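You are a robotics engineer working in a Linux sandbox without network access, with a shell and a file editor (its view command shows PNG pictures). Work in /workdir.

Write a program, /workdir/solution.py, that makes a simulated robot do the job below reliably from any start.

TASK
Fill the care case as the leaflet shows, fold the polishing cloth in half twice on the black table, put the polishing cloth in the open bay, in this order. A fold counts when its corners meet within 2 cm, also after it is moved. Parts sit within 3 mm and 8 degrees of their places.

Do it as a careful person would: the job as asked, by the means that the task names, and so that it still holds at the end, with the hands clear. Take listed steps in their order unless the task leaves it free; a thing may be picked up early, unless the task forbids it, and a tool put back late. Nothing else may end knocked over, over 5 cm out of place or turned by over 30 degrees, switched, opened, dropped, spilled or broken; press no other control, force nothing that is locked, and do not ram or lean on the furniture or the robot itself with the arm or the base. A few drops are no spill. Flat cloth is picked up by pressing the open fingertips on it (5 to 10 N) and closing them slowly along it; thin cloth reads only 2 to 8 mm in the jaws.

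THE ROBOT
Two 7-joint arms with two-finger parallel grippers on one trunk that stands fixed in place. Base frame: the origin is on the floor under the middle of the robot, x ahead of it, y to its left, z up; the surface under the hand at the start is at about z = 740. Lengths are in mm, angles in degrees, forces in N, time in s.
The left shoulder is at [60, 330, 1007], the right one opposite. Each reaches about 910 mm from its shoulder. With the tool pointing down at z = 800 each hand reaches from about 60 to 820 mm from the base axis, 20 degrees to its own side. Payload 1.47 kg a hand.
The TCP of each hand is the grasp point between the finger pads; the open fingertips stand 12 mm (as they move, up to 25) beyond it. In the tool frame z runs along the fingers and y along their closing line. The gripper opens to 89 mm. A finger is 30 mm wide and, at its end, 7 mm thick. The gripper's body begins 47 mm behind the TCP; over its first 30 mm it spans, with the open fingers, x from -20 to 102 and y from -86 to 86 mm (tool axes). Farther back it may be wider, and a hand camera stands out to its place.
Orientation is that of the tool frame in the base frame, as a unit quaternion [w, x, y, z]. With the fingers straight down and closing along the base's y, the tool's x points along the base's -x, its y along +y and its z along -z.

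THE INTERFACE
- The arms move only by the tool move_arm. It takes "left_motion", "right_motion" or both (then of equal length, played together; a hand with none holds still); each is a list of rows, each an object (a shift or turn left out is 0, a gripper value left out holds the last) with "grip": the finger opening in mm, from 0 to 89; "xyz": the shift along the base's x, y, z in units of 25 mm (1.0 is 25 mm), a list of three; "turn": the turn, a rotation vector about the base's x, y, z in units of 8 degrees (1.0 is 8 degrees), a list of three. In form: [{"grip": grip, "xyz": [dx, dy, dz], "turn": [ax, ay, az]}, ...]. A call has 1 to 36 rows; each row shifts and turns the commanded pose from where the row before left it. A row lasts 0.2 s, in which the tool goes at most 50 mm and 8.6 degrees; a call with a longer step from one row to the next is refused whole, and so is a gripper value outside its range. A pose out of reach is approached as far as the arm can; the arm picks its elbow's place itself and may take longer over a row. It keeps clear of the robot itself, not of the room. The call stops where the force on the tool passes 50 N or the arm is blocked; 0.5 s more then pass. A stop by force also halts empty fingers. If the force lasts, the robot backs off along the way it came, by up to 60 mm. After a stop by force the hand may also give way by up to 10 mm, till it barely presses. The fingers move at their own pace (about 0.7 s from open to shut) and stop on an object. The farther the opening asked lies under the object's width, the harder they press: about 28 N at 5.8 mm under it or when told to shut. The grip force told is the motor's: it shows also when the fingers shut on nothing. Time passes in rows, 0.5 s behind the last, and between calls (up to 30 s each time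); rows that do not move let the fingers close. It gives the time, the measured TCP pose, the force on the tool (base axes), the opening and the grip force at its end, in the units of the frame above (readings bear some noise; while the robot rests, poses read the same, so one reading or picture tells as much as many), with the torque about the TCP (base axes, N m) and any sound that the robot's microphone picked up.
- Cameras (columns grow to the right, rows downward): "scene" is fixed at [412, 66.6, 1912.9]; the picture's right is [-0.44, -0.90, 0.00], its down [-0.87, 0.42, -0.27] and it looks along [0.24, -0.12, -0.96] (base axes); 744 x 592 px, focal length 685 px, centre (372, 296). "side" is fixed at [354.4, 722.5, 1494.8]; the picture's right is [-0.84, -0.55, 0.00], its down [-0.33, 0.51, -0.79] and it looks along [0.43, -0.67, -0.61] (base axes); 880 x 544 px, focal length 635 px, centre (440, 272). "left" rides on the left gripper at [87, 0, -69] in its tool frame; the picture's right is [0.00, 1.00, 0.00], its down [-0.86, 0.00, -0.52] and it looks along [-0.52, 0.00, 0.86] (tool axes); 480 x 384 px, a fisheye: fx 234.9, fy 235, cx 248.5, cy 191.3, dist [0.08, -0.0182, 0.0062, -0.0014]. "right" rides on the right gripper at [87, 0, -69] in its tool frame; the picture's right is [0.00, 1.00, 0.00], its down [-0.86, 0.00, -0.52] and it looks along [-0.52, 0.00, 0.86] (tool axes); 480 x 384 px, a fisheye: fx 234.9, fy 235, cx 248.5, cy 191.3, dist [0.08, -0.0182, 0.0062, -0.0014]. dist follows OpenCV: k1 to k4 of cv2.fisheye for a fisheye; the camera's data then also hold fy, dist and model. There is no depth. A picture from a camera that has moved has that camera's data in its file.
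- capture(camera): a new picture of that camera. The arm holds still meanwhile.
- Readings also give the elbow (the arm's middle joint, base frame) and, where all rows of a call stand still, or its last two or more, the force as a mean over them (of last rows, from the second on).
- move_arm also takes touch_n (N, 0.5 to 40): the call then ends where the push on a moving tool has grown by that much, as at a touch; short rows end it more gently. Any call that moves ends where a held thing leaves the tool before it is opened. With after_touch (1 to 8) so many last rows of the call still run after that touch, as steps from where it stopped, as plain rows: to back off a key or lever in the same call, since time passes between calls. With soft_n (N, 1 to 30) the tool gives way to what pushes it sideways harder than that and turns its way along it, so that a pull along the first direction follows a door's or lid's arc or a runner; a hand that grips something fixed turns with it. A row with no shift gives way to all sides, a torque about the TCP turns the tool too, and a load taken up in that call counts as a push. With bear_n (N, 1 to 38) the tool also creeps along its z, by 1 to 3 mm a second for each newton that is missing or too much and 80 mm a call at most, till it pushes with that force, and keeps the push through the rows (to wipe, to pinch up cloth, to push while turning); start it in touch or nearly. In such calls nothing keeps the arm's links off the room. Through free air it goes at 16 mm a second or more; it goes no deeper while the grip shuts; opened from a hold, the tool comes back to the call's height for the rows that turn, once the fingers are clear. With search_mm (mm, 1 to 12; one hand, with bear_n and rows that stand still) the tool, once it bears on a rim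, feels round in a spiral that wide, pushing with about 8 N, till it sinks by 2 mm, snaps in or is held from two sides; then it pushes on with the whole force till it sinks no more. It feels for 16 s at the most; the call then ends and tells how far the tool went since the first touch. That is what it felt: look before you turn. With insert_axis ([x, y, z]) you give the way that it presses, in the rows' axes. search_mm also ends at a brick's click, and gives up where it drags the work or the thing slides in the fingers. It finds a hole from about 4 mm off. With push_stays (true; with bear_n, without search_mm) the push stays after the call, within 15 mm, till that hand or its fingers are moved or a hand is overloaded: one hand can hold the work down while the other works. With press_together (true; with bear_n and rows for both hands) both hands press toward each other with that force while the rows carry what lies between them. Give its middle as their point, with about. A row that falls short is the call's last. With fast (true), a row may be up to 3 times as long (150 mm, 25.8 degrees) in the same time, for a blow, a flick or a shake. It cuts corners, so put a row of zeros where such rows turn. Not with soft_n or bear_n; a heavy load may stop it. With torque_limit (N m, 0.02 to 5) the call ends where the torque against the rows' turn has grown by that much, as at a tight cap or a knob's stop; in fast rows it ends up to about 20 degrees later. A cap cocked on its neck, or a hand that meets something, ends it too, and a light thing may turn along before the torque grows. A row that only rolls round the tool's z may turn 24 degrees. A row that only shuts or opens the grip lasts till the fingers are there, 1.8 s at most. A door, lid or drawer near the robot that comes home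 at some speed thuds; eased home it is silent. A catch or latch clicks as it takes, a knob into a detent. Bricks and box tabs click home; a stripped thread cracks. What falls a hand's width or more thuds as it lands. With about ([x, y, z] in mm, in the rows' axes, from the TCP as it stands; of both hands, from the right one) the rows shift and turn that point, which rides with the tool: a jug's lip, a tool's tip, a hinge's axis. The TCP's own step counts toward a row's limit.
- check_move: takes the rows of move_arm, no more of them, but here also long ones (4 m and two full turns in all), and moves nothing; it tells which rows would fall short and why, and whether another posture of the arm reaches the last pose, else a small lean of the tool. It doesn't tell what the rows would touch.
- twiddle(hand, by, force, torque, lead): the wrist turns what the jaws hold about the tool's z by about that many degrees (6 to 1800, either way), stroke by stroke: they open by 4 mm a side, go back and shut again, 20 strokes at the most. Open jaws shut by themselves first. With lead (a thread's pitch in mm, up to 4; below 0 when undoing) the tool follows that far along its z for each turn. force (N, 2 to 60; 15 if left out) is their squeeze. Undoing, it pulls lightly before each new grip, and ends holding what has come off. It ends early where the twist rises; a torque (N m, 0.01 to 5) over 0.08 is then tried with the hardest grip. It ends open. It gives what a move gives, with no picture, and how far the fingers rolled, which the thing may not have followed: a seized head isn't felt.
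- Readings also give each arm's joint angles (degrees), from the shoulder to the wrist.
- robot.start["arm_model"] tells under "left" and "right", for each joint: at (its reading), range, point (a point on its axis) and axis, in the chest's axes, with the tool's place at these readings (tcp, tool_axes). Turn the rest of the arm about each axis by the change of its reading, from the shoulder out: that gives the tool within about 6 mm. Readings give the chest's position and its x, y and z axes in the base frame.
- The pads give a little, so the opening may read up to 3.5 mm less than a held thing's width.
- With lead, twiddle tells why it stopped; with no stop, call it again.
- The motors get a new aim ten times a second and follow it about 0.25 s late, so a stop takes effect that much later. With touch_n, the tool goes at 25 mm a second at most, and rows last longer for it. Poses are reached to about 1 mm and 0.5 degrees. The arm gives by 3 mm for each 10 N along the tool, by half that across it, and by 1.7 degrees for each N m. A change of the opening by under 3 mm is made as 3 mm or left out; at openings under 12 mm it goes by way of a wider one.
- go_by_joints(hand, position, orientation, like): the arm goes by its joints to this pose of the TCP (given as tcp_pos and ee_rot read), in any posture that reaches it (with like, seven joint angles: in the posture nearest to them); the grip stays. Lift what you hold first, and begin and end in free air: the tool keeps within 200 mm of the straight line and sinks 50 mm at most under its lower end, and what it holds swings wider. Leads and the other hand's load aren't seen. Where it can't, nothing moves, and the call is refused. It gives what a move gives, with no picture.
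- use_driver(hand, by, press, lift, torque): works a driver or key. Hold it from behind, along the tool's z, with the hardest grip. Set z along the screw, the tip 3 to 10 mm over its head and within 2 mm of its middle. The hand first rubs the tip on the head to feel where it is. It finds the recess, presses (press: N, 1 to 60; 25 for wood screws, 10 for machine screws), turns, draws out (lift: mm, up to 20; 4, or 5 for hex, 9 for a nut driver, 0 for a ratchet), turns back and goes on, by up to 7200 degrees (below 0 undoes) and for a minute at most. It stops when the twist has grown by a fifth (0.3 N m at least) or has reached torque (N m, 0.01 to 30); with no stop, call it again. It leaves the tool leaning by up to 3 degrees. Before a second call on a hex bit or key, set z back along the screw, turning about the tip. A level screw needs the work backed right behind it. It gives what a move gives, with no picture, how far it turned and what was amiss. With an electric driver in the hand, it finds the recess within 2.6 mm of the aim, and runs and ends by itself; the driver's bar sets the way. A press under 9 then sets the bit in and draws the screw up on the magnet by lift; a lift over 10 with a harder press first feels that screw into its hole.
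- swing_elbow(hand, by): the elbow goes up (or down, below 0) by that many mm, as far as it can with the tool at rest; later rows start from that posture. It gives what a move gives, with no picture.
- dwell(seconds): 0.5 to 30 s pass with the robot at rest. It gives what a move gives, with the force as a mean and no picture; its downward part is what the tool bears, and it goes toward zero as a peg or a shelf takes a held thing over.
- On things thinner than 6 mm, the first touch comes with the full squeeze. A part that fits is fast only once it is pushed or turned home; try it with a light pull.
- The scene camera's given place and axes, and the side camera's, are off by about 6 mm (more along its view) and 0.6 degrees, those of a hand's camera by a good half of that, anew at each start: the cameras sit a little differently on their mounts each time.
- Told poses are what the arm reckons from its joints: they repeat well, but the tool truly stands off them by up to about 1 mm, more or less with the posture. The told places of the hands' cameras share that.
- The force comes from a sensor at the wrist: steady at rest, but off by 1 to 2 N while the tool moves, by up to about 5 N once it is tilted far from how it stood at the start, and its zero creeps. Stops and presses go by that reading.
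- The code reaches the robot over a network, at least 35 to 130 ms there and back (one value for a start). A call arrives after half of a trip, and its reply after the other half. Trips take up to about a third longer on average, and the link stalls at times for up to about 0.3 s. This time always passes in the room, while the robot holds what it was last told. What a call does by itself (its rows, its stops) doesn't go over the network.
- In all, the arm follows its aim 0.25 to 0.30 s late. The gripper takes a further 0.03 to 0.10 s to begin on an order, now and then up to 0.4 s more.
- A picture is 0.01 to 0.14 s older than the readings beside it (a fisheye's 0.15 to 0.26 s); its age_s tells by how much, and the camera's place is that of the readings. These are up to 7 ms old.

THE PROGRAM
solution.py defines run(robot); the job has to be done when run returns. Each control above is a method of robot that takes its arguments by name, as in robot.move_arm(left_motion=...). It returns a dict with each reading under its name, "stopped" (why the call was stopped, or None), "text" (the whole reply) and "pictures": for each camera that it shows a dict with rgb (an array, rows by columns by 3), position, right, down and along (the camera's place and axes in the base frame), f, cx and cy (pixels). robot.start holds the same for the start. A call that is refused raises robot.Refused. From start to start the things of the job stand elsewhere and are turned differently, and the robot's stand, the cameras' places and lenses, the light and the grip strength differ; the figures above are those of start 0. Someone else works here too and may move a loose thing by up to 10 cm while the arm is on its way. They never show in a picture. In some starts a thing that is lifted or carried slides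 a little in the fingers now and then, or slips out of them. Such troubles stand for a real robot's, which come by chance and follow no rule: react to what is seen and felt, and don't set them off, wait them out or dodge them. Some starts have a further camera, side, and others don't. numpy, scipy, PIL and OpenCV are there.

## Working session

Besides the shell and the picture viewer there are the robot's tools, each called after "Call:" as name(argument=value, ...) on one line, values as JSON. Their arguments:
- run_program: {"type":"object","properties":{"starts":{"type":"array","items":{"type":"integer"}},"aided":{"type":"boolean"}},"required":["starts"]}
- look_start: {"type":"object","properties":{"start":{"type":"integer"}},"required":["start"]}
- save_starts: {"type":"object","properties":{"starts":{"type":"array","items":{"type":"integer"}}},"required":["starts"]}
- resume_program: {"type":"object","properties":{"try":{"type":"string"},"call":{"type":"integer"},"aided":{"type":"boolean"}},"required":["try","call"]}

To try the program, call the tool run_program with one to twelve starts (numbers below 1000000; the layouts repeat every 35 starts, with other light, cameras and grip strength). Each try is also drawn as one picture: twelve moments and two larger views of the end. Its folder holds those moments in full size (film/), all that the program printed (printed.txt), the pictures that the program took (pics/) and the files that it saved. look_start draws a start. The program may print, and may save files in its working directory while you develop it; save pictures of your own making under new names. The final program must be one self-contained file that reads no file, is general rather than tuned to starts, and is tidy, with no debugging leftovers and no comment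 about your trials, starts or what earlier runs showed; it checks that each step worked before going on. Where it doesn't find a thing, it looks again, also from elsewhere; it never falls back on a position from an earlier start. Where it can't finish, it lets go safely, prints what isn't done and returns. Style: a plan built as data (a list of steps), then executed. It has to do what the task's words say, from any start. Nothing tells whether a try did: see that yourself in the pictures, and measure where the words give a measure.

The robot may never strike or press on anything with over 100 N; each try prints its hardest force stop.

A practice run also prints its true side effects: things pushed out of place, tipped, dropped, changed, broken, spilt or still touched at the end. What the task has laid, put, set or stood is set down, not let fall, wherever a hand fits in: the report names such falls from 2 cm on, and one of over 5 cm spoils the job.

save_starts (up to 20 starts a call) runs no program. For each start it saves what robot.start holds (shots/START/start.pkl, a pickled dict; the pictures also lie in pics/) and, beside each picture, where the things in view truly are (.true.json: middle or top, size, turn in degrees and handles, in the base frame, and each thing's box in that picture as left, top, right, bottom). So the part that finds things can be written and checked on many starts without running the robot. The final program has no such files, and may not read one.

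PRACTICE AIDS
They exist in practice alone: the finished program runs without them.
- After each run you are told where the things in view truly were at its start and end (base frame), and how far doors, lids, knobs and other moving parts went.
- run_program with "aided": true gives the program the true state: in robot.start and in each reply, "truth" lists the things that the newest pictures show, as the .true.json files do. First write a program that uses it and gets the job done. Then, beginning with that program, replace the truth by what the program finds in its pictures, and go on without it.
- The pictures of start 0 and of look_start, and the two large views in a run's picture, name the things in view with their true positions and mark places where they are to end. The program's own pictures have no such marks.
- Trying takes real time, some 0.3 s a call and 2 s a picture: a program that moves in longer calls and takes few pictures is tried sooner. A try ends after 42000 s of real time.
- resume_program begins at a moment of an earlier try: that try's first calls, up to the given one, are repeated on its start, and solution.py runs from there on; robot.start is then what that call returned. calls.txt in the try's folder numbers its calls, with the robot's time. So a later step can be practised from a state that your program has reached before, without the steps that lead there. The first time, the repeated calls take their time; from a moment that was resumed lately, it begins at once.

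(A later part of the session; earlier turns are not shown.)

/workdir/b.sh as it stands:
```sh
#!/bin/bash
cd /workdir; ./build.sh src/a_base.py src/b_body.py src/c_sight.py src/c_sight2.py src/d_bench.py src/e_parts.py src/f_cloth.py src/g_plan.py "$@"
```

```bash
cd /workdir; ./b.sh exp/e14.py; cd tools; TAIL=600 timeout 550 python dry.py 0 3
```

```text
All done.
4 r5
SLID (4,)
SEEN 4 [152, 143, 153, 143] whole [152, 143, 153, 143] D 0 0.24 pic 9 t163 r6
SLID (4,)
SEEN 4 [151, 143, 152, 142] whole [151, 143, 152, 142] D 0 0.24 pic 10 t177 r6
OVERHANGS [[-22, 72], [132, 72], [131, -72], [-22, -71]] near 445.0
OVERHANGS [[-22, 72], [132, 72], [131, -72], [-22, -71]] near 445.0
LANDINGS [(90.0, 0, 68, [19, -7]), (-90.0, 0, -112, [19, -7])]
LEAN (32, 0) ['right']
LEAN (32, 0) ['right']
CLAMP (0, 32) {'right': ([-36, 90], 2.5)}
DID put the cloth in the bay t208 r7
SEEN 4 [141, 153, 142, 152] whole [141, 153, 142, 152] D 1 0.23 pic 11 t213 r8
SAYS All done.

0 ['LANDINGS [(90.0, 0, 68, [19, -7]), (-90.0, 0, -112, [19, -7])]', 'SAYS All done.'] {'close@quarter': 1, 'close@unclamp': 1}
All done.
5
SLID (4,)
SEEN 4 [153, 142, 153, 143] whole [153, 142, 153, 143] D 0 0.24 pic 9 t174 r6
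SLID (4,)
SEEN 4 [151, 143, 151, 142] whole [151, 143, 151, 142] D -1 0.24 pic 10 t189 r6
OVERHANGS [[-22, 72], [132, 72], [131, -72], [-22, -71]] near 295.0
OVERHANGS [[-22, 72], [132, 72], [131, -72], [-22, -71]] near 295.0
LANDINGS [(90.0, 180, 88, [20, -1]), (-90.0, 180, -92, [20, -1])]
LEAN (32, 0) ['right']
LEAN (32, 0) ['right']
CLAMP (0, 32) {'right': ([39, 90], 2.5)}
DID put the cloth in the bay t214 r7
SEEN 4 [141, 153, 141, 152] whole [141, 153, 141, 152] D 0 0.23 pic 11 t219 r8
SAYS All done.

3 ['LANDINGS [(90.0, 180, 88, [20, -1]), (-90.0, 180, -92, [20, -1])]', 'SAYS All done.'] {'left roll@park': 175, 'close@clamp': 1, 'left stretch@clamp': 194, 'left stretch@quarter': 189, 'close@quarter': 1, 'close@unclamp': 1, 'close@park': 1}
```

Call:
run_program(starts=[228,229,230,231,232,233,234,235,236,237,238,283])

```text
start 228: the program ran to its end; ended at 1113 s after 509 calls; force stops 0; side effects: none; picture: runs/030_start228/film.png
truly, at the start (base frame, mm): care case middle [626.0, -256.0, 760.0], turned -55.0 degrees; groove wash bottle middle [708.0, 340.0, 789.0], turned 88.0 degrees; stylus drops vial middle [494.0, 293.0, 770.0], turned -13.0 degrees; bubble level middle [613.0, 352.0, 756.0], turned -61.0 degrees; singles adapter middle [435.0, 277.0, 759.0], turned 166.0 degrees; tip putty pot middle [779.0, 224.0, 760.0], turned -170.0 degrees; groove brush middle [584.0, 488.0, 759.0], turned 28.0 degrees; polishing cloth middle [549.0, 131.0, 761.0], its own corners [[516.0, 244.0, 741.0], [554.0, 137.0, 741.0], [655.0, 49.0, 765.0], [514.0, 143.0, 753.0]], 21% lying open; black table top [700.0, 30.0, 740.0], turned -90.0 degrees; open bay top [576.0, -291.0, 748.0], turned -55.0 degrees
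truly, at the end (base frame, mm): care case middle [626.0, -256.0, 760.0], turned -55.0 degrees; groove wash bottle middle [692.0, -124.0, 797.0], turned 27.0 degrees; stylus drops vial middle [633.0, -152.0, 778.0], turned -28.0 degrees; bubble level middle [732.0, -180.0, 764.0], turned -89.0 degrees; singles adapter middle [773.0, -238.0, 767.0], turned 82.0 degrees; tip putty pot middle [726.0, -281.0, 768.0], turned 158.0 degrees; groove brush middle [680.0, -217.0, 767.0], turned -55.0 degrees; polishing cloth middle [584.0, -290.0, 752.0], its own corners [[590.0, -188.0, 750.0], [589.0, -190.0, 749.0], [589.0, -190.0, 757.0], [588.0, -190.0, 754.0]], 26% lying open; black table top [700.0, 30.0, 740.0], turned -90.0 degrees; open bay top [576.0, -291.0, 748.0], turned -55.0 degrees
All done.

start 229: the program ran to its end; ended at 1615 s after 727 calls; force stops 0; side effects: none; picture: runs/030_start229/film.png
truly, at the start (base frame, mm): care case middle [640.0, -454.0, 760.0], turned -2.0 degrees; groove wash bottle middle [477.0, 209.0, 789.0], turned 117.0 degrees; stylus drops vial middle [657.0, 58.0, 770.0], turned 54.0 degrees; bubble level middle [743.0, 311.0, 756.0], turned 93.0 degrees; singles adapter middle [541.0, 293.0, 759.0], turned 30.0 degrees; tip putty pot middle [725.0, 223.0, 760.0], turned -143.0 degrees; groove brush middle [464.0, 132.0, 759.0], turned -29.0 degrees; polishing cloth middle [578.0, -32.0, 762.0], its own corners [[558.0, 91.0, 743.0], [582.0, -26.0, 741.0], [657.0, -80.0, 745.0], [522.0, -12.0, 741.0]], 21% lying open; black table top [750.0, -120.0, 740.0], turned -90.0 degrees; open bay top [638.0, -515.0, 748.0], turned -2.0 degrees; care kit leaflet middle [886.0, -140.0, 873.0], turned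 -87.0 degrees
truly, at the end (base frame, mm): care case middle [640.0, -454.0, 760.0], turned -2.0 degrees; groove wash bottle middle [574.0, -322.0, 797.0], turned 69.0 degrees; stylus drops vial middle [561.0, -386.0, 778.0], turned 22.0 degrees; bubble level middle [643.0, -324.0, 764.0], turned -62.0 degrees; singles adapter middle [713.0, -327.0, 767.0], turned -34.0 degrees; tip putty pot middle [720.0, -391.0, 768.0], turned 153.0 degrees; groove brush middle [642.0, -388.0, 767.0], turned -2.0 degrees; polishing cloth middle [641.0, -508.0, 754.0], its own corners [[564.0, -443.0, 751.0], [568.0, -441.0, 752.0], [570.0, -443.0, 755.0], [566.0, -443.0, 750.0]], 26% lying open; black table top [750.0, -120.0, 740.0], turned -90.0 degrees; open bay top [638.0, -515.0, 748.0], turned -2.0 degrees
All done.

start 230: the program ran to its end; ended at 787 s after 389 calls; force stops 0; side effects: none; picture: runs/030_start230/film.png
truly, at the start (base frame, mm): care case middle [650.0, -338.0, 760.0], turned -173.0 degrees; groove wash bottle middle [592.0, -18.0, 789.0], turned 163.0 degrees; stylus drops vial middle [431.0, 368.0, 770.0], turned -36.0 degrees; bubble level middle [527.0, 204.0, 756.0], turned 123.0 degrees; singles adapter middle [721.0, 350.0, 759.0], turned -40.0 degrees; tip putty pot middle [377.0, 149.0, 760.0], turned -67.0 degrees; groove brush middle [675.0, 214.0, 759.0], turned 168.0 degrees; polishing cloth middle [497.0, -10.0, 759.0], its own corners [[472.0, 114.0, 741.0], [488.0, 13.0, 741.0], [593.0, -124.0, 741.0], [415.0, -30.0, 741.0]], 26% lying open; black table top [650.0, -70.0, 740.0], turned -90.0 degrees; open bay top [643.0, -277.0, 748.0], turned -173.0 degrees
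truly, at the end (base frame, mm): care case middle [650.0, -338.0, 760.0], turned -173.0 degrees; groove wash bottle middle [736.0, -460.0, 797.0], turned 124.0 degrees; stylus drops vial middle [737.0, -394.0, 778.0], turned -103.0 degrees; bubble level middle [666.0, -467.0, 764.0], turned 10.0 degrees; singles adapter middle [596.0, -476.0, 767.0], turned -116.0 degrees; tip putty pot middle [580.0, -413.0, 768.0], turned -135.0 degrees; groove brush middle [659.0, -404.0, 767.0], turned -173.0 degrees; polishing cloth middle [640.0, -281.0, 752.0], its own corners [[557.0, -222.0, 751.0], [556.0, -223.0, 754.0], [557.0, -223.0, 756.0], [557.0, -223.0, 749.0]], 26% lying open; black table top [650.0, -70.0, 740.0], turned -90.0 degrees; open bay top [643.0, -278.0, 748.0], turned -173.0 degrees
seat the singles adapter: stopped in row 5 (left hand): the held thing left the tool; the commanded pose is now the measured one
All done.

start 231: the program ran to its end; ended at 828 s after 390 calls; force stops 0; side effects: none; picture: runs/030_start231/film.png
truly, at the start (base frame, mm): care case middle [668.0, -547.0, 760.0], turned 53.0 degrees; groove wash bottle middle [515.0, 256.0, 789.0], turned -24.0 degrees; stylus drops vial middle [490.0, 3.0, 770.0], turned 3.0 degrees; bubble level middle [659.0, 22.0, 756.0], turned -173.0 degrees; singles adapter middle [687.0, 145.0, 759.0], turned -125.0 degrees; tip putty pot middle [421.0, 399.0, 760.0], turned -25.0 degrees; groove brush middle [508.0, 386.0, 759.0], turned 135.0 degrees; polishing cloth middle [569.0, -120.0, 759.0], its own corners [[542.0, -6.0, 741.0], [563.0, -103.0, 741.0], [674.0, -241.0, 741.0], [488.0, -124.0, 741.0]], 28% lying open; black table top [700.0, -120.0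, 740.0], turned -90.0 degrees; open bay top [717.0, -583.0, 748.0], turned 53.0 degrees
truly, at the end (base frame, mm): care case middle [668.0, -547.0, 760.0], turned 53.0 degrees; groove wash bottle middle [522.0, -525.0, 797.0], turned -46.0 degrees; stylus drops vial middle [567.0, -572.0, 778.0], turned -49.0 degrees; bubble level middle [564.0, -470.0, 764.0], turned -139.0 degrees; singles adapter middle [606.0, -413.0, 767.0], turned 179.0 degrees; tip putty pot middle [662.0, -444.0, 768.0], turned -94.0 degrees; groove brush middle [616.0, -508.0, 767.0], turned -127.0 degrees; polishing cloth middle [708.0, -571.0, 756.0], its own corners [[613.0, -601.0, 751.0], [612.0, -595.0, 754.0], [613.0, -595.0, 757.0], [615.0, -600.0, 749.0]], 25% lying open; black table top [700.0, -120.0, 740.0], turned -90.0 degrees; open bay top [717.0, -583.0, 748.0], turned 53.0 degrees
spread the cloth: the fingers closed without the cloth
All done.

start 232: the program ran to its end; ended at 819 s after 387 calls; force stops 0; side effects: none; picture: runs/030_start232/film.png
truly, at the start (base frame, mm): care case middle [528.0, -340.0, 760.0], turned 113.0 degrees; groove wash bottle middle [385.0, 226.0, 789.0], turned 29.0 degrees; stylus drops vial middle [692.0, 294.0, 770.0], turned 89.0 degrees; bubble level middle [576.0, 281.0, 756.0], turned -16.0 degrees; singles adapter middle [348.0, 297.0, 759.0], turned 142.0 degrees; tip putty pot middle [585.0, 475.0, 760.0], turned 130.0 degrees; groove brush middle [728.0, 120.0, 759.0], turned -16.0 degrees; polishing cloth middle [500.0, 5.0, 756.0], its own corners [[479.0, 116.0, 741.0], [499.0, 19.0, 741.0], [604.0, -102.0, 741.0], [392.0, -45.0, 741.0]], 30% lying open; black table top [650.0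, -70.0, 740.0], turned -90.0 degrees; open bay top [584.0, -316.0, 748.0], turned 113.0 degrees
truly, at the end (base frame, mm): care case middle [529.0, -341.0, 760.0], turned 113.0 degrees; groove wash bottle middle [436.0, -457.0, 797.0], turned -54.0 degrees; stylus drops vial middle [499.0, -440.0, 778.0], turned 21.0 degrees; bubble level middle [408.0, -391.0, 764.0], turned 160.0 degrees; singles adapter middle [382.0, -328.0, 767.0], turned -1.0 degrees; tip putty pot middle [438.0, -295.0, 768.0], turned 42.0 degrees; groove brush middle [468.0, -366.0, 767.0], turned -67.0 degrees; polishing cloth middle [587.0, -314.0, 755.0], its own corners [[622.0, -221.0, 754.0], [619.0, -220.0, 749.0], [618.0, -218.0, 751.0], [618.0, -220.0, 752.0]], 25% lying open; black table top [650.0, -70.0, 740.0], turned -90.0 degrees; open bay top [585.0, -317.0, 748.0], turned 113.0 degrees
All done.

start 233: the program ran to its end; ended at 968 s after 489 calls; force stops 0; side effects: none; picture: runs/030_start233/film.png
truly, at the start (base frame, mm): care case middle [642.0, -293.0, 760.0], turned 134.0 degrees; groove wash bottle middle [524.0, 404.0, 789.0], turned 85.0 degrees; stylus drops vial middle [548.0, 133.0, 770.0], turned 155.0 degrees; bubble level middle [802.0, 242.0, 756.0], turned -151.0 degrees; singles adapter middle [531.0, 241.0, 759.0], turned -4.0 degrees; tip putty pot middle [647.0, 279.0, 760.0], turned -46.0 degrees; groove brush middle [680.0, 424.0, 759.0], turned 37.0 degrees; polishing cloth middle [623.0, 68.0, 758.0], its own corners [[616.0, 194.0, 741.0], [593.0, 74.0, 749.0], [715.0, -52.0, 741.0], [525.0, 58.0, 741.0]], 29% lying open; black table top [750.0, -20.0, 740.0], turned -90.0 degrees; open bay top [686.0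, -251.0, 748.0], turned 134.0 degrees
truly, at the end (base frame, mm): care case middle [648.0, -308.0, 760.0], turned 136.0 degrees; groove wash bottle middle [607.0, -450.0, 797.0], turned 110.0 degrees; stylus drops vial middle [659.0, -411.0, 778.0], turned 108.0 degrees; bubble level middle [557.0, -401.0, 764.0], turned -46.0 degrees; singles adapter middle [508.0, -351.0, 767.0], turned 11.0 degrees; tip putty pot middle [546.0, -300.0, 768.0], turned -104.0 degrees; groove brush middle [603.0, -355.0, 767.0], turned -44.0 degrees; polishing cloth middle [689.0, -252.0, 752.0], its own corners [[683.0, -151.0, 751.0], [681.0, -149.0, 754.0], [682.0, -150.0, 756.0], [684.0, -150.0, 749.0]], 26% lying open; black table top [750.0, -20.0, 740.0], turned -90.0 degrees; open bay top [691.0, -264.0, 748.0], turned 136.0 degrees
seat the wash bottle: stopped in row 17 (right hand): the held thing left the tool; the commanded pose is now the measured one
seat the wash bottle: stopped in row 4 (right hand): the held thing left the tool; the commanded pose is now the measured one
seat the bubble level: stopped in row 4 (left hand): the held thing left the tool; the commanded pose is now the measured one
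Not done: draw the cloth off the bay's walls

start 234: the program ran to its end; ended at 927 s after 442 calls; force stops 0; side effects: none; picture: runs/030_start234/film.png
truly, at the start (base frame, mm): care case middle [541.0, -327.0, 760.0], turned 5.0 degrees; groove wash bottle middle [565.0, 259.0, 789.0], turned 98.0 degrees; stylus drops vial middle [385.0, 473.0, 770.0], turned -78.0 degrees; bubble level middle [504.0, 396.0, 756.0], turned 32.0 degrees; singles adapter middle [419.0, 347.0, 759.0], turned 35.0 degrees; tip putty pot middle [327.0, 377.0, 760.0], turned 101.0 degrees; groove brush middle [744.0, 291.0, 759.0], turned -96.0 degrees; polishing cloth middle [541.0, 145.0, 760.0], its own corners [[510.0, 259.0, 741.0], [546.0, 151.0, 741.0], [646.0, 59.0, 759.0], [458.0, 129.0, 741.0]], 25% lying open; black table top [650.0, 30.0, 740.0], turned -90.0 degrees; open bay top [546.0, -388.0, 748.0], turned 5.0 degrees
truly, at the end (base frame, mm): care case middle [541.0, -327.0, 760.0], turned 5.0 degrees; groove wash bottle middle [460.0, -203.0, 797.0], turned 119.0 degrees; stylus drops vial middle [455.0, -269.0, 778.0], turned -175.0 degrees; bubble level middle [529.0, -196.0, 764.0], turned 67.0 degrees; singles adapter middle [600.0, -190.0, 767.0], turned -18.0 degrees; tip putty pot middle [613.0, -254.0, 768.0], turned 24.0 degrees; groove brush middle [536.0, -260.0, 767.0], turned -175.0 degrees; polishing cloth middle [557.0, -394.0, 752.0], its own corners [[479.0, -463.0, 755.0], [480.0, -460.0, 753.0], [489.0, -466.0, 763.0], [479.0, -462.0, 757.0]], 26% lying open; black table top [650.0, 30.0, 740.0], turned -90.0 degrees; open bay top [546.0, -387.0, 748.0], turned 5.0 degrees
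All done.

start 235: the program ran to its end; ended at 2355 s after 1036 calls; force stops 0; side effects: none; picture: runs/030_start235/film.png
truly, at the start (base frame, mm): care case middle [588.0, -273.0, 760.0], turned -160.0 degrees; groove wash bottle middle [431.0, 502.0, 789.0], turned 94.0 degrees; stylus drops vial middle [531.0, 440.0, 770.0], turned -122.0 degrees; bubble level middle [544.0, 364.0, 756.0], turned -120.0 degrees; singles adapter middle [867.0, 443.0, 759.0], turned -105.0 degrees; tip putty pot middle [512.0, 195.0, 760.0], turned -176.0 degrees; groove brush middle [688.0, 245.0, 759.0], turned 18.0 degrees; polishing cloth middle [611.0, 134.0, 763.0], its own corners [[581.0, 259.0, 742.0], [609.0, 136.0, 741.0], [727.0, 75.0, 752.0], [527.0, 132.0, 741.0]], 21% lying open; black table top [750.0, 80.0, 740.0], turned -90.0 degrees; open bay top [567.0, -215.0, 748.0], turned -160.0 degrees
truly, at the end (base frame, mm): care case middle [588.0, -273.0, 760.0], turned -160.0 degrees; groove wash bottle middle [698.0, -372.0, 797.0], turned -12.0 degrees; stylus drops vial middle [685.0, -309.0, 778.0], turned 30.0 degrees; bubble level middle [632.0, -396.0, 764.0], turned 108.0 degrees; singles adapter middle [566.0, -418.0, 767.0], turned 68.0 degrees; tip putty pot middle [538.0, -362.0, 768.0], turned 145.0 degrees; groove brush middle [611.0, -334.0, 767.0], turned 20.0 degrees; polishing cloth middle [598.0, 234.0, 742.0], its own corners [[450.0, 76.0, 745.0], [721.0, 96.0, 741.0], [744.0, 393.0, 744.0], [485.0, 357.0, 746.0]], 95% lying open; black table top [750.0, 80.0, 740.0], turned -90.0 degrees; open bay top [567.0, -216.0, 748.0], turned -160.0 degrees
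seat the wash bottle: stopped in row 7 (left hand): the held thing left the tool; the commanded pose is now the measured one
seat the drops vial: stopped in row 8 (right hand): the held thing left the tool; the commanded pose is now the measured one
seat the drops vial: the drops vial is not where it was seen
seat the drops vial: the drops vial is nowhere to be seen
seat the singles adapter: stopped in row 16 (left hand): the held thing left the tool; the commanded pose is now the measured one
spread the cloth: stopped in row 15 (right hand): the held thing left the tool; the commanded pose is now the measured one
letting go: stopped in row 12 (right hand): the arm was blocked (hand on the other arm); the commanded pose is now the measured one
Not done: spread the cloth; fold the cloth; slide the halved cloth to the edge; fold the cloth again; slide the folded cloth to the edge; put the cloth in the bay; draw the cloth off the bay's walls

start 236: the program ran to its end; ended at 805 s after 379 calls; force stops 1, the hardest at 68 N; side effects: none; picture: runs/030_start236/film.png
truly, at the start (base frame, mm): care case middle [670.0, -384.0, 760.0], turned -116.0 degrees; groove wash bottle middle [718.0, 148.0, 789.0], turned 94.0 degrees; stylus drops vial middle [777.0, 255.0, 770.0], turned 115.0 degrees; bubble level middle [545.0, 139.0, 756.0], turned -108.0 degrees; singles adapter middle [701.0, 254.0, 759.0], turned -4.0 degrees; tip putty pot middle [564.0, 263.0, 760.0], turned -17.0 degrees; groove brush middle [469.0, 27.0, 759.0], turned -136.0 degrees; polishing cloth middle [600.0, 5.0, 756.0], its own corners [[579.0, 116.0, 741.0], [599.0, 19.0, 741.0], [704.0, -102.0, 741.0], [492.0, -45.0, 741.0]], 30% lying open; black table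 top [750.0, -70.0, 740.0], turned -90.0 degrees; open bay top [615.0, -357.0, 748.0], turned -116.0 degrees
truly, at the end (base frame, mm): care case middle [670.0, -384.0, 760.0], turned -116.0 degrees; groove wash bottle middle [819.0, -379.0, 797.0], turned 53.0 degrees; stylus drops vial middle [765.0, -342.0, 778.0], turned 48.0 degrees; bubble level middle [787.0, -442.0, 764.0], turned -162.0 degrees; singles adapter middle [756.0, -504.0, 767.0], turned -102.0 degrees; tip putty pot middle [695.0, -484.0, 768.0], turned -100.0 degrees; groove brush middle [730.0, -414.0, 767.0], turned -117.0 degrees; polishing cloth middle [608.0, -344.0, 755.0], its own corners [[516.0, -386.0, 757.0], [519.0, -390.0, 749.0], [519.0, -390.0, 752.0], [518.0, -389.0, 753.0]], 25% lying open; black table top [750.0, -70.0, 740.0], turned -90.0 degrees; open bay top [616.0, -357.0, 748.0], turned -116.0 degrees
All done.

start 237: the program ran to its end; ended at 465 s after 209 calls; force stops 0; side effects: none; picture: runs/030_start237/film.png
truly, at the start (base frame, mm): care case middle [667.0, -274.0, 760.0], turned -9.0 degrees; groove wash bottle middle [529.0, 245.0, 789.0], turned -102.0 degrees; stylus drops vial middle [664.0, 399.0, 770.0], turned -89.0 degrees; bubble level middle [556.0, 338.0, 756.0], turned 89.0 degrees; singles adapter middle [811.0, 239.0, 759.0], turned 91.0 degrees; tip putty pot middle [519.0, 392.0, 760.0], turned 180.0 degrees; groove brush middle [748.0, 360.0, 759.0], turned 147.0 degrees; polishing cloth middle [600.0, 105.0, 756.0], its own corners [[579.0, 216.0, 741.0], [599.0, 119.0, 741.0], [704.0, -2.0, 741.0], [492.0, 55.0, 741.0]], 30% lying open; black table top [750.0, 30.0, 740.0], turned -90.0 degrees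; open bay top [658.0, -335.0, 748.0], turned -9.0 degrees
truly, at the end (base frame, mm): care case middle [667.0, -275.0, 760.0], turned -9.0 degrees; groove wash bottle middle [605.0, -70.0, 757.0], turned -63.0 degrees; stylus drops vial middle [664.0, 399.0, 770.0], turned -89.0 degrees; bubble level middle [556.0, 338.0, 756.0], turned 89.0 degrees; singles adapter middle [811.0, 239.0, 759.0], turned 91.0 degrees; tip putty pot middle [519.0, 392.0, 760.0], turned 180.0 degrees; groove brush middle [748.0, 360.0, 759.0], turned 147.0 degrees; polishing cloth middle [601.0, 106.0, 756.0], its own corners [[579.0, 216.0, 741.0], [598.0, 119.0, 741.0], [705.0, 1.0, 741.0], [492.0, 53.0, 741.0]], 30% lying open; black table top [750.0, 30.0, 740.0], turned -90.0 degrees; open bay top [658.0, -335.0, 748.0], turned -9.0 degrees
seat the wash bottle: stopped in row 14 (right hand): the held thing left the tool; the commanded pose is now the measured one
seat the wash bottle: no hand gets at the wash bottle where it is
seat the wash bottle: no hand gets at the wash bottle where it is
seat the wash bottle: no hand gets at the wash bottle where it is
seat the wash bottle: no hand gets at the wash bottle where it is
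seat the wash bottle: no hand gets at the wash bottle where it is
seat the wash bottle: no hand gets at the wash bottle where it is
seat the wash bottle: no hand gets at the wash bottle where it is
seat the wash bottle: no hand gets at the wash bottle where it is
seat the wash bottle: no hand gets at the wash bottle where it is
seat the wash bottle: no hand gets at the wash bottle where it is
seat the wash bottle: no hand gets at the wash bottle where it is
seat the wash bottle: no hand gets at the wash bottle where it is
seat the wash bottle: no hand gets at the wash bottle where it is
seat the wash bottle: no hand gets at the wash bottle where it is
seat the wash bottle: no hand gets at the wash bottle where it is
seat the wash bottle: no hand gets at the wash bottle where it is
seat the wash bottle: no hand gets at the wash bottle where it is
seat the wash bottle: no hand gets at the wash bottle where it is
seat the wash bottle: no hand gets at the wash bottle where it is
Not done: seat the wash bottle; seat the drops vial; seat the bubble level; seat the singles adapter; seat the putty pot; seat the groove brush; spread the cloth; fold the cloth; slide the halved cloth to the edge; fold the cloth again; slide the folded cloth to the edge; put the cloth in the bay; draw the cloth off the bay's walls

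start 238: the program ran to its end; ended at 781 s after 376 calls; force stops 0; side effects: none; picture: runs/030_start238/film.png
truly, at the start (base frame, mm): care case middle [576.0, -267.0, 760.0], turned -78.0 degrees; groove wash bottle middle [500.0, 465.0, 789.0], turned 91.0 degrees; stylus drops vial middle [738.0, 324.0, 770.0], turned -44.0 degrees; bubble level middle [655.0, 40.0, 756.0], turned 43.0 degrees; singles adapter middle [448.0, 59.0, 759.0], turned 69.0 degrees; tip putty pot middle [509.0, 228.0, 760.0], turned 56.0 degrees; groove brush middle [512.0, 360.0, 759.0], turned -18.0 degrees; polishing cloth middle [573.0, 91.0, 757.0], its own corners [[551.0, 203.0, 741.0], [567.0, 111.0, 741.0], [664.0, -32.0, 741.0], [512.0, 99.0, 767.0]], 21% lying open; black table top [700.0, -20.0, 740.0], turned -90.0 degrees; open bay top [516.0, -280.0, 748.0], turned -78.0 degrees
truly, at the end (base frame, mm): care case middle [576.0, -267.0, 760.0], turned -78.0 degrees; groove wash bottle middle [690.0, -173.0, 797.0], turned 11.0 degrees; stylus drops vial middle [625.0, -176.0, 778.0], turned -112.0 degrees; bubble level middle [704.0, -241.0, 764.0], turned 38.0 degrees; singles adapter middle [718.0, -309.0, 767.0], turned 35.0 degrees; tip putty pot middle [657.0, -330.0, 768.0], turned 8.0 degrees; groove brush middle [641.0, -254.0, 767.0], turned 102.0 degrees; polishing cloth middle [526.0, -282.0, 752.0], its own corners [[568.0, -191.0, 753.0], [572.0, -193.0, 749.0], [569.0, -192.0, 756.0], [570.0, -192.0, 755.0]], 26% lying open; black table top [700.0, -20.0, 740.0], turned -90.0 degrees; open bay top [516.0, -280.0, 748.0], turned -78.0 degrees
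All done.

start 283: the program ran to its end; ended at 1090 s after 547 calls; force stops 0; side effects: none; picture: runs/030_start283/film.png
truly, at the start (base frame, mm): care case middle [523.0, -184.0, 760.0], turned -2.0 degrees; groove wash bottle middle [438.0, 592.0, 789.0], turned -61.0 degrees; stylus drops vial middle [383.0, 299.0, 770.0], turned -146.0 degrees; bubble level middle [541.0, 310.0, 756.0], turned -108.0 degrees; singles adapter middle [752.0, 386.0, 759.0], turned 17.0 degrees; tip putty pot middle [669.0, 584.0, 760.0], turned -111.0 degrees; groove brush middle [492.0, 412.0, 759.0], turned 31.0 degrees; polishing cloth middle [500.0, 155.0, 756.0], its own corners [[479.0, 266.0, 741.0], [499.0, 169.0, 741.0], [604.0, 48.0, 741.0], [392.0, 105.0, 741.0]], 30% lying open; black table top [650.0, 80.0, 740.0], turned -90.0 degrees; open bay top [521.0, -244.0, 748.0], turned -2.0 degrees; care kit leaflet middle [801.0, 107.0, 873.0], turned -101.0 degrees
truly, at the end (base frame, mm): care case middle [523.0, -184.0, 760.0], turned -2.0 degrees; groove wash bottle middle [457.0, -52.0, 797.0], turned 135.0 degrees; stylus drops vial middle [445.0, -115.0, 778.0], turned -103.0 degrees; bubble level middle [527.0, -54.0, 764.0], turned -65.0 degrees; singles adapter middle [598.0, -56.0, 767.0], turned -21.0 degrees; tip putty pot middle [604.0, -120.0, 768.0], turned -140.0 degrees; groove brush middle [525.0, -117.0, 767.0], turned -2.0 degrees; polishing cloth middle [514.0, -244.0, 756.0], its own corners [[456.0, -168.0, 752.0], [443.0, -178.0, 758.0], [443.0, -181.0, 764.0], [467.0, -166.0, 754.0]], 24% lying open; black table top [650.0, 80.0, 740.0], turned -90.0 degrees; open bay top [521.0, -245.0, 748.0], turned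 -2.0 degrees
seat the wash bottle: stopped in row 5 (left hand): the held thing left the tool; the commanded pose is now the measured one
seat the groove brush: stopped in row 7 (right hand): the held thing left the tool; the commanded pose is now the measured one
seat the groove brush: stopped in row 4 (right hand): the held thing left the tool; the commanded pose is now the measured one
spread the cloth: the fingers closed without the cloth
All done.
```

```bash
cd /workdir
cd runs; grep -v '^  \[\|^  pic' 030_start237/log.txt | head -40; grep -n 'stopped' 030_start236/log.txt | cut -c1-400
```

```text
CASE [666.7, -275.3] -8.6 near 397.1
DID find the parts t33 r80
MEASURE wash bottle right True [528.8, 243.2, 789.0] tilt 0
TOOK wash bottle right -16 True 32.9
SAYS seat the wash bottle: stopped in row 14 (right hand): the held thing left the tool; the commanded pose is now the measured one
DID seat the wash bottle t65 r170
MEASURE wash bottle right True [604.1, -70.5, 757.0] tilt 90
SAYS seat the wash bottle: no hand gets at the wash bottle where it is
DID seat the wash bottle t84 r222
MEASURE wash bottle right True [604.6, -70.3, 757.0] tilt 90
SAYS seat the wash bottle: no hand gets at the wash bottle where it is
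DID seat the wash bottle t108 r284
MEASURE wash bottle right True [604.0, -70.7, 757.0] tilt 90
SAYS seat the wash bottle: no hand gets at the wash bottle where it is
DID seat the wash bottle t134 r357
MEASURE wash bottle right True [603.8, -70.5, 757.0] tilt 90
SAYS seat the wash bottle: no hand gets at the wash bottle where it is
DID seat the wash bottle t153 r406
MEASURE wash bottle right True [603.7, -71.0, 757.0] tilt 90
SAYS seat the wash bottle: no hand gets at the wash bottle where it is
DID seat the wash bottle t174 r464
MEASURE wash bottle right True [603.6, -70.5, 757.0] tilt 90
SAYS seat the wash bottle: no hand gets at the wash bottle where it is
DID seat the wash bottle t198 r523
MEASURE wash bottle right True [603.7, -70.5, 757.0] tilt 90
SAYS seat the wash bottle: no hand gets at the wash bottle where it is
DID seat the wash bottle t224 r589
MEASURE wash bottle right True [604.1, -70.7, 757.0] tilt 90
SAYS seat the wash bottle: no hand gets at the wash bottle where it is
DID seat the wash bottle t242 r633
MEASURE wash bottle right True [604.9, -70.5, 757.0] tilt 90
SAYS seat the wash bottle: no hand gets at the wash bottle where it is
DID seat the wash bottle t262 r687
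MEASURE wash bottle right True [604.2, -70.5, 757.0] tilt 90
SAYS seat the wash bottle: no hand gets at the wash bottle where it is
DID seat the wash bottle t281 r740
MEASURE wash bottle right True [604.4, -70.3, 757.0] tilt 90
SAYS seat the wash bottle: no hand gets at the wash bottle where it is
DID seat the wash bottle t299 r792
MEASURE wash bottle right True [604.0, -70.4, 757.0] tilt 90
36:  [73.9 r191] lower r [805.9,-379.6,812.5] y4 l30 F[0.5,-0.5,0.3] g33.3 J[-17,50,16,84,-16,19,1] stopped in row 8 (right hand): the force on the tool changed by as much as was asked; the commanded pose now lies on the row's line, as far along as the tool got
62:  [115.1 r320] lower l [462.9,200.4,791.1] y-22 l8 F[-0.6,0.1,-0.2] g22.1 J[1,7,16,146,-3,20,-3] stopped in row 5 (left hand): the force on the tool changed by as much as was asked; the commanded pose now lies on the row's line, as far along as the tool got
92:  [167.7 r467] press_on r [773.6,-342.3,834.0] y-12 l8 F[0.1,-0.1,0.2] g0.0 J[-7,52,10,64,-11,57,16] stopped in row 7 (right hand): the force on the tool changed by as much as was asked; the commanded pose now lies on the row's line, as far along as the tool got
111:  [199.2 r555] lower r [780.3,-440.6,804.4] y-11 l16 F[0.1,-0.3,-1.9] g41.7 J[-15,52,10,73,-13,40,10] stopped in row 6 (right hand): the force on the tool changed by as much as was asked; the commanded pose now lies on the row's line, as far along as the tool got
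139:  [238.5 r664] lower l [506.7,160.0,792.8] y-28 l0 F[-0.1,0.3,-0.2] g21.6 J[-4,19,25,126,-13,37,3] stopped in row 5 (left hand): the force on the tool changed by as much as was asked; the commanded pose now lies on the row's line, as far along as the tool got
161:  [277.0 r787] lower r [752.4,-501.0,801.0] y-42 l8 F[0.4,-0.1,-0.2] g21.6 J[-14,55,2,63,-7,55,33] stopped in row 8 (right hand): the force on the tool changed by as much as was asked; the commanded pose now lies on the row's line, as far along as the tool got
168:  [287.9 r818] press_on r [763.0,-509.4,811.6] y-41 l8 F[-0.1,0.2,0.4] g0.0 J[-14,58,1,56,-6,59,31] stopped in row 7 (right hand): the force on the tool changed by as much as was asked; the commanded pose now lies on the row's line, as far along as the tool got
196:  [340.0 r954] press_on r [700.7,-487.7,815.2] y-42 l16 F[0.3,0.2,0.8] g0.0 J[-12,38,0,94,-13,35,39] stopped in row 7 (right hand): the force on the tool changed by as much as was asked; the commanded pose now lies on the row's line, as far along as the tool got
217:  [371.1 r1045] lower r [730.1,-413.6,789.6] y-27 l0 F[0.1,0.4,-0.1] g80.1 J[-11,53,7,68,-6,60,22] stopped in row 8 (right hand): the force on the tool changed by as much as was asked; the commanded pose now lies on the row's line, as far along as the tool got
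224:  [380.6 r1069] press_on r [741.3,-389.6,810.0] y-26 l0 F[-0.1,0.7,0.5] g0.0 J[-8,54,6,63,-6,64,24] stopped in row 7 (right hand): the force on the tool changed by as much as was asked; the commanded pose now lies on the row's line, as far along as the tool got
228:  [385.8 r1085] press_on r [718.1,-435.9,810.0] y-26 l0 F[-0.4,0.3,0.5] g0.0 J[-13,49,6,71,-5,60,20] stopped in row 7 (right hand): the force on the tool changed by as much as was asked; the commanded pose now lies on the row's line, as far along as the tool got
253:  [433.9 r1432] hang l [487.5,134.5,1082.0] y90 l0 F[0.2,-1.1,-0.1] g2.8 J[-36,-3,58,100,3,82,112] r [486.8,-89.2,1082.1] y45 l0 F[0.0,1.7,-0.6] g2.8 J[-36,5,69,96,-5,82,-12] stopped in row 10 (right hand): the force on the tool changed by as much as was asked; the commanded pose now lies on the row's line, as far along as the tool got
307:  [528.2 r1940] trim l [724.2,137.7,766.3] y60 l5 F[-0.5,0.3,1.6] g0.0 J[-5,60,34,68,-35,57,92] stops so far: 1, the hardest at 68 N stopped in row 2 (left hand): the force on the tool passed its limit at 68 N (the readings are from after the stop); the commanded po
```

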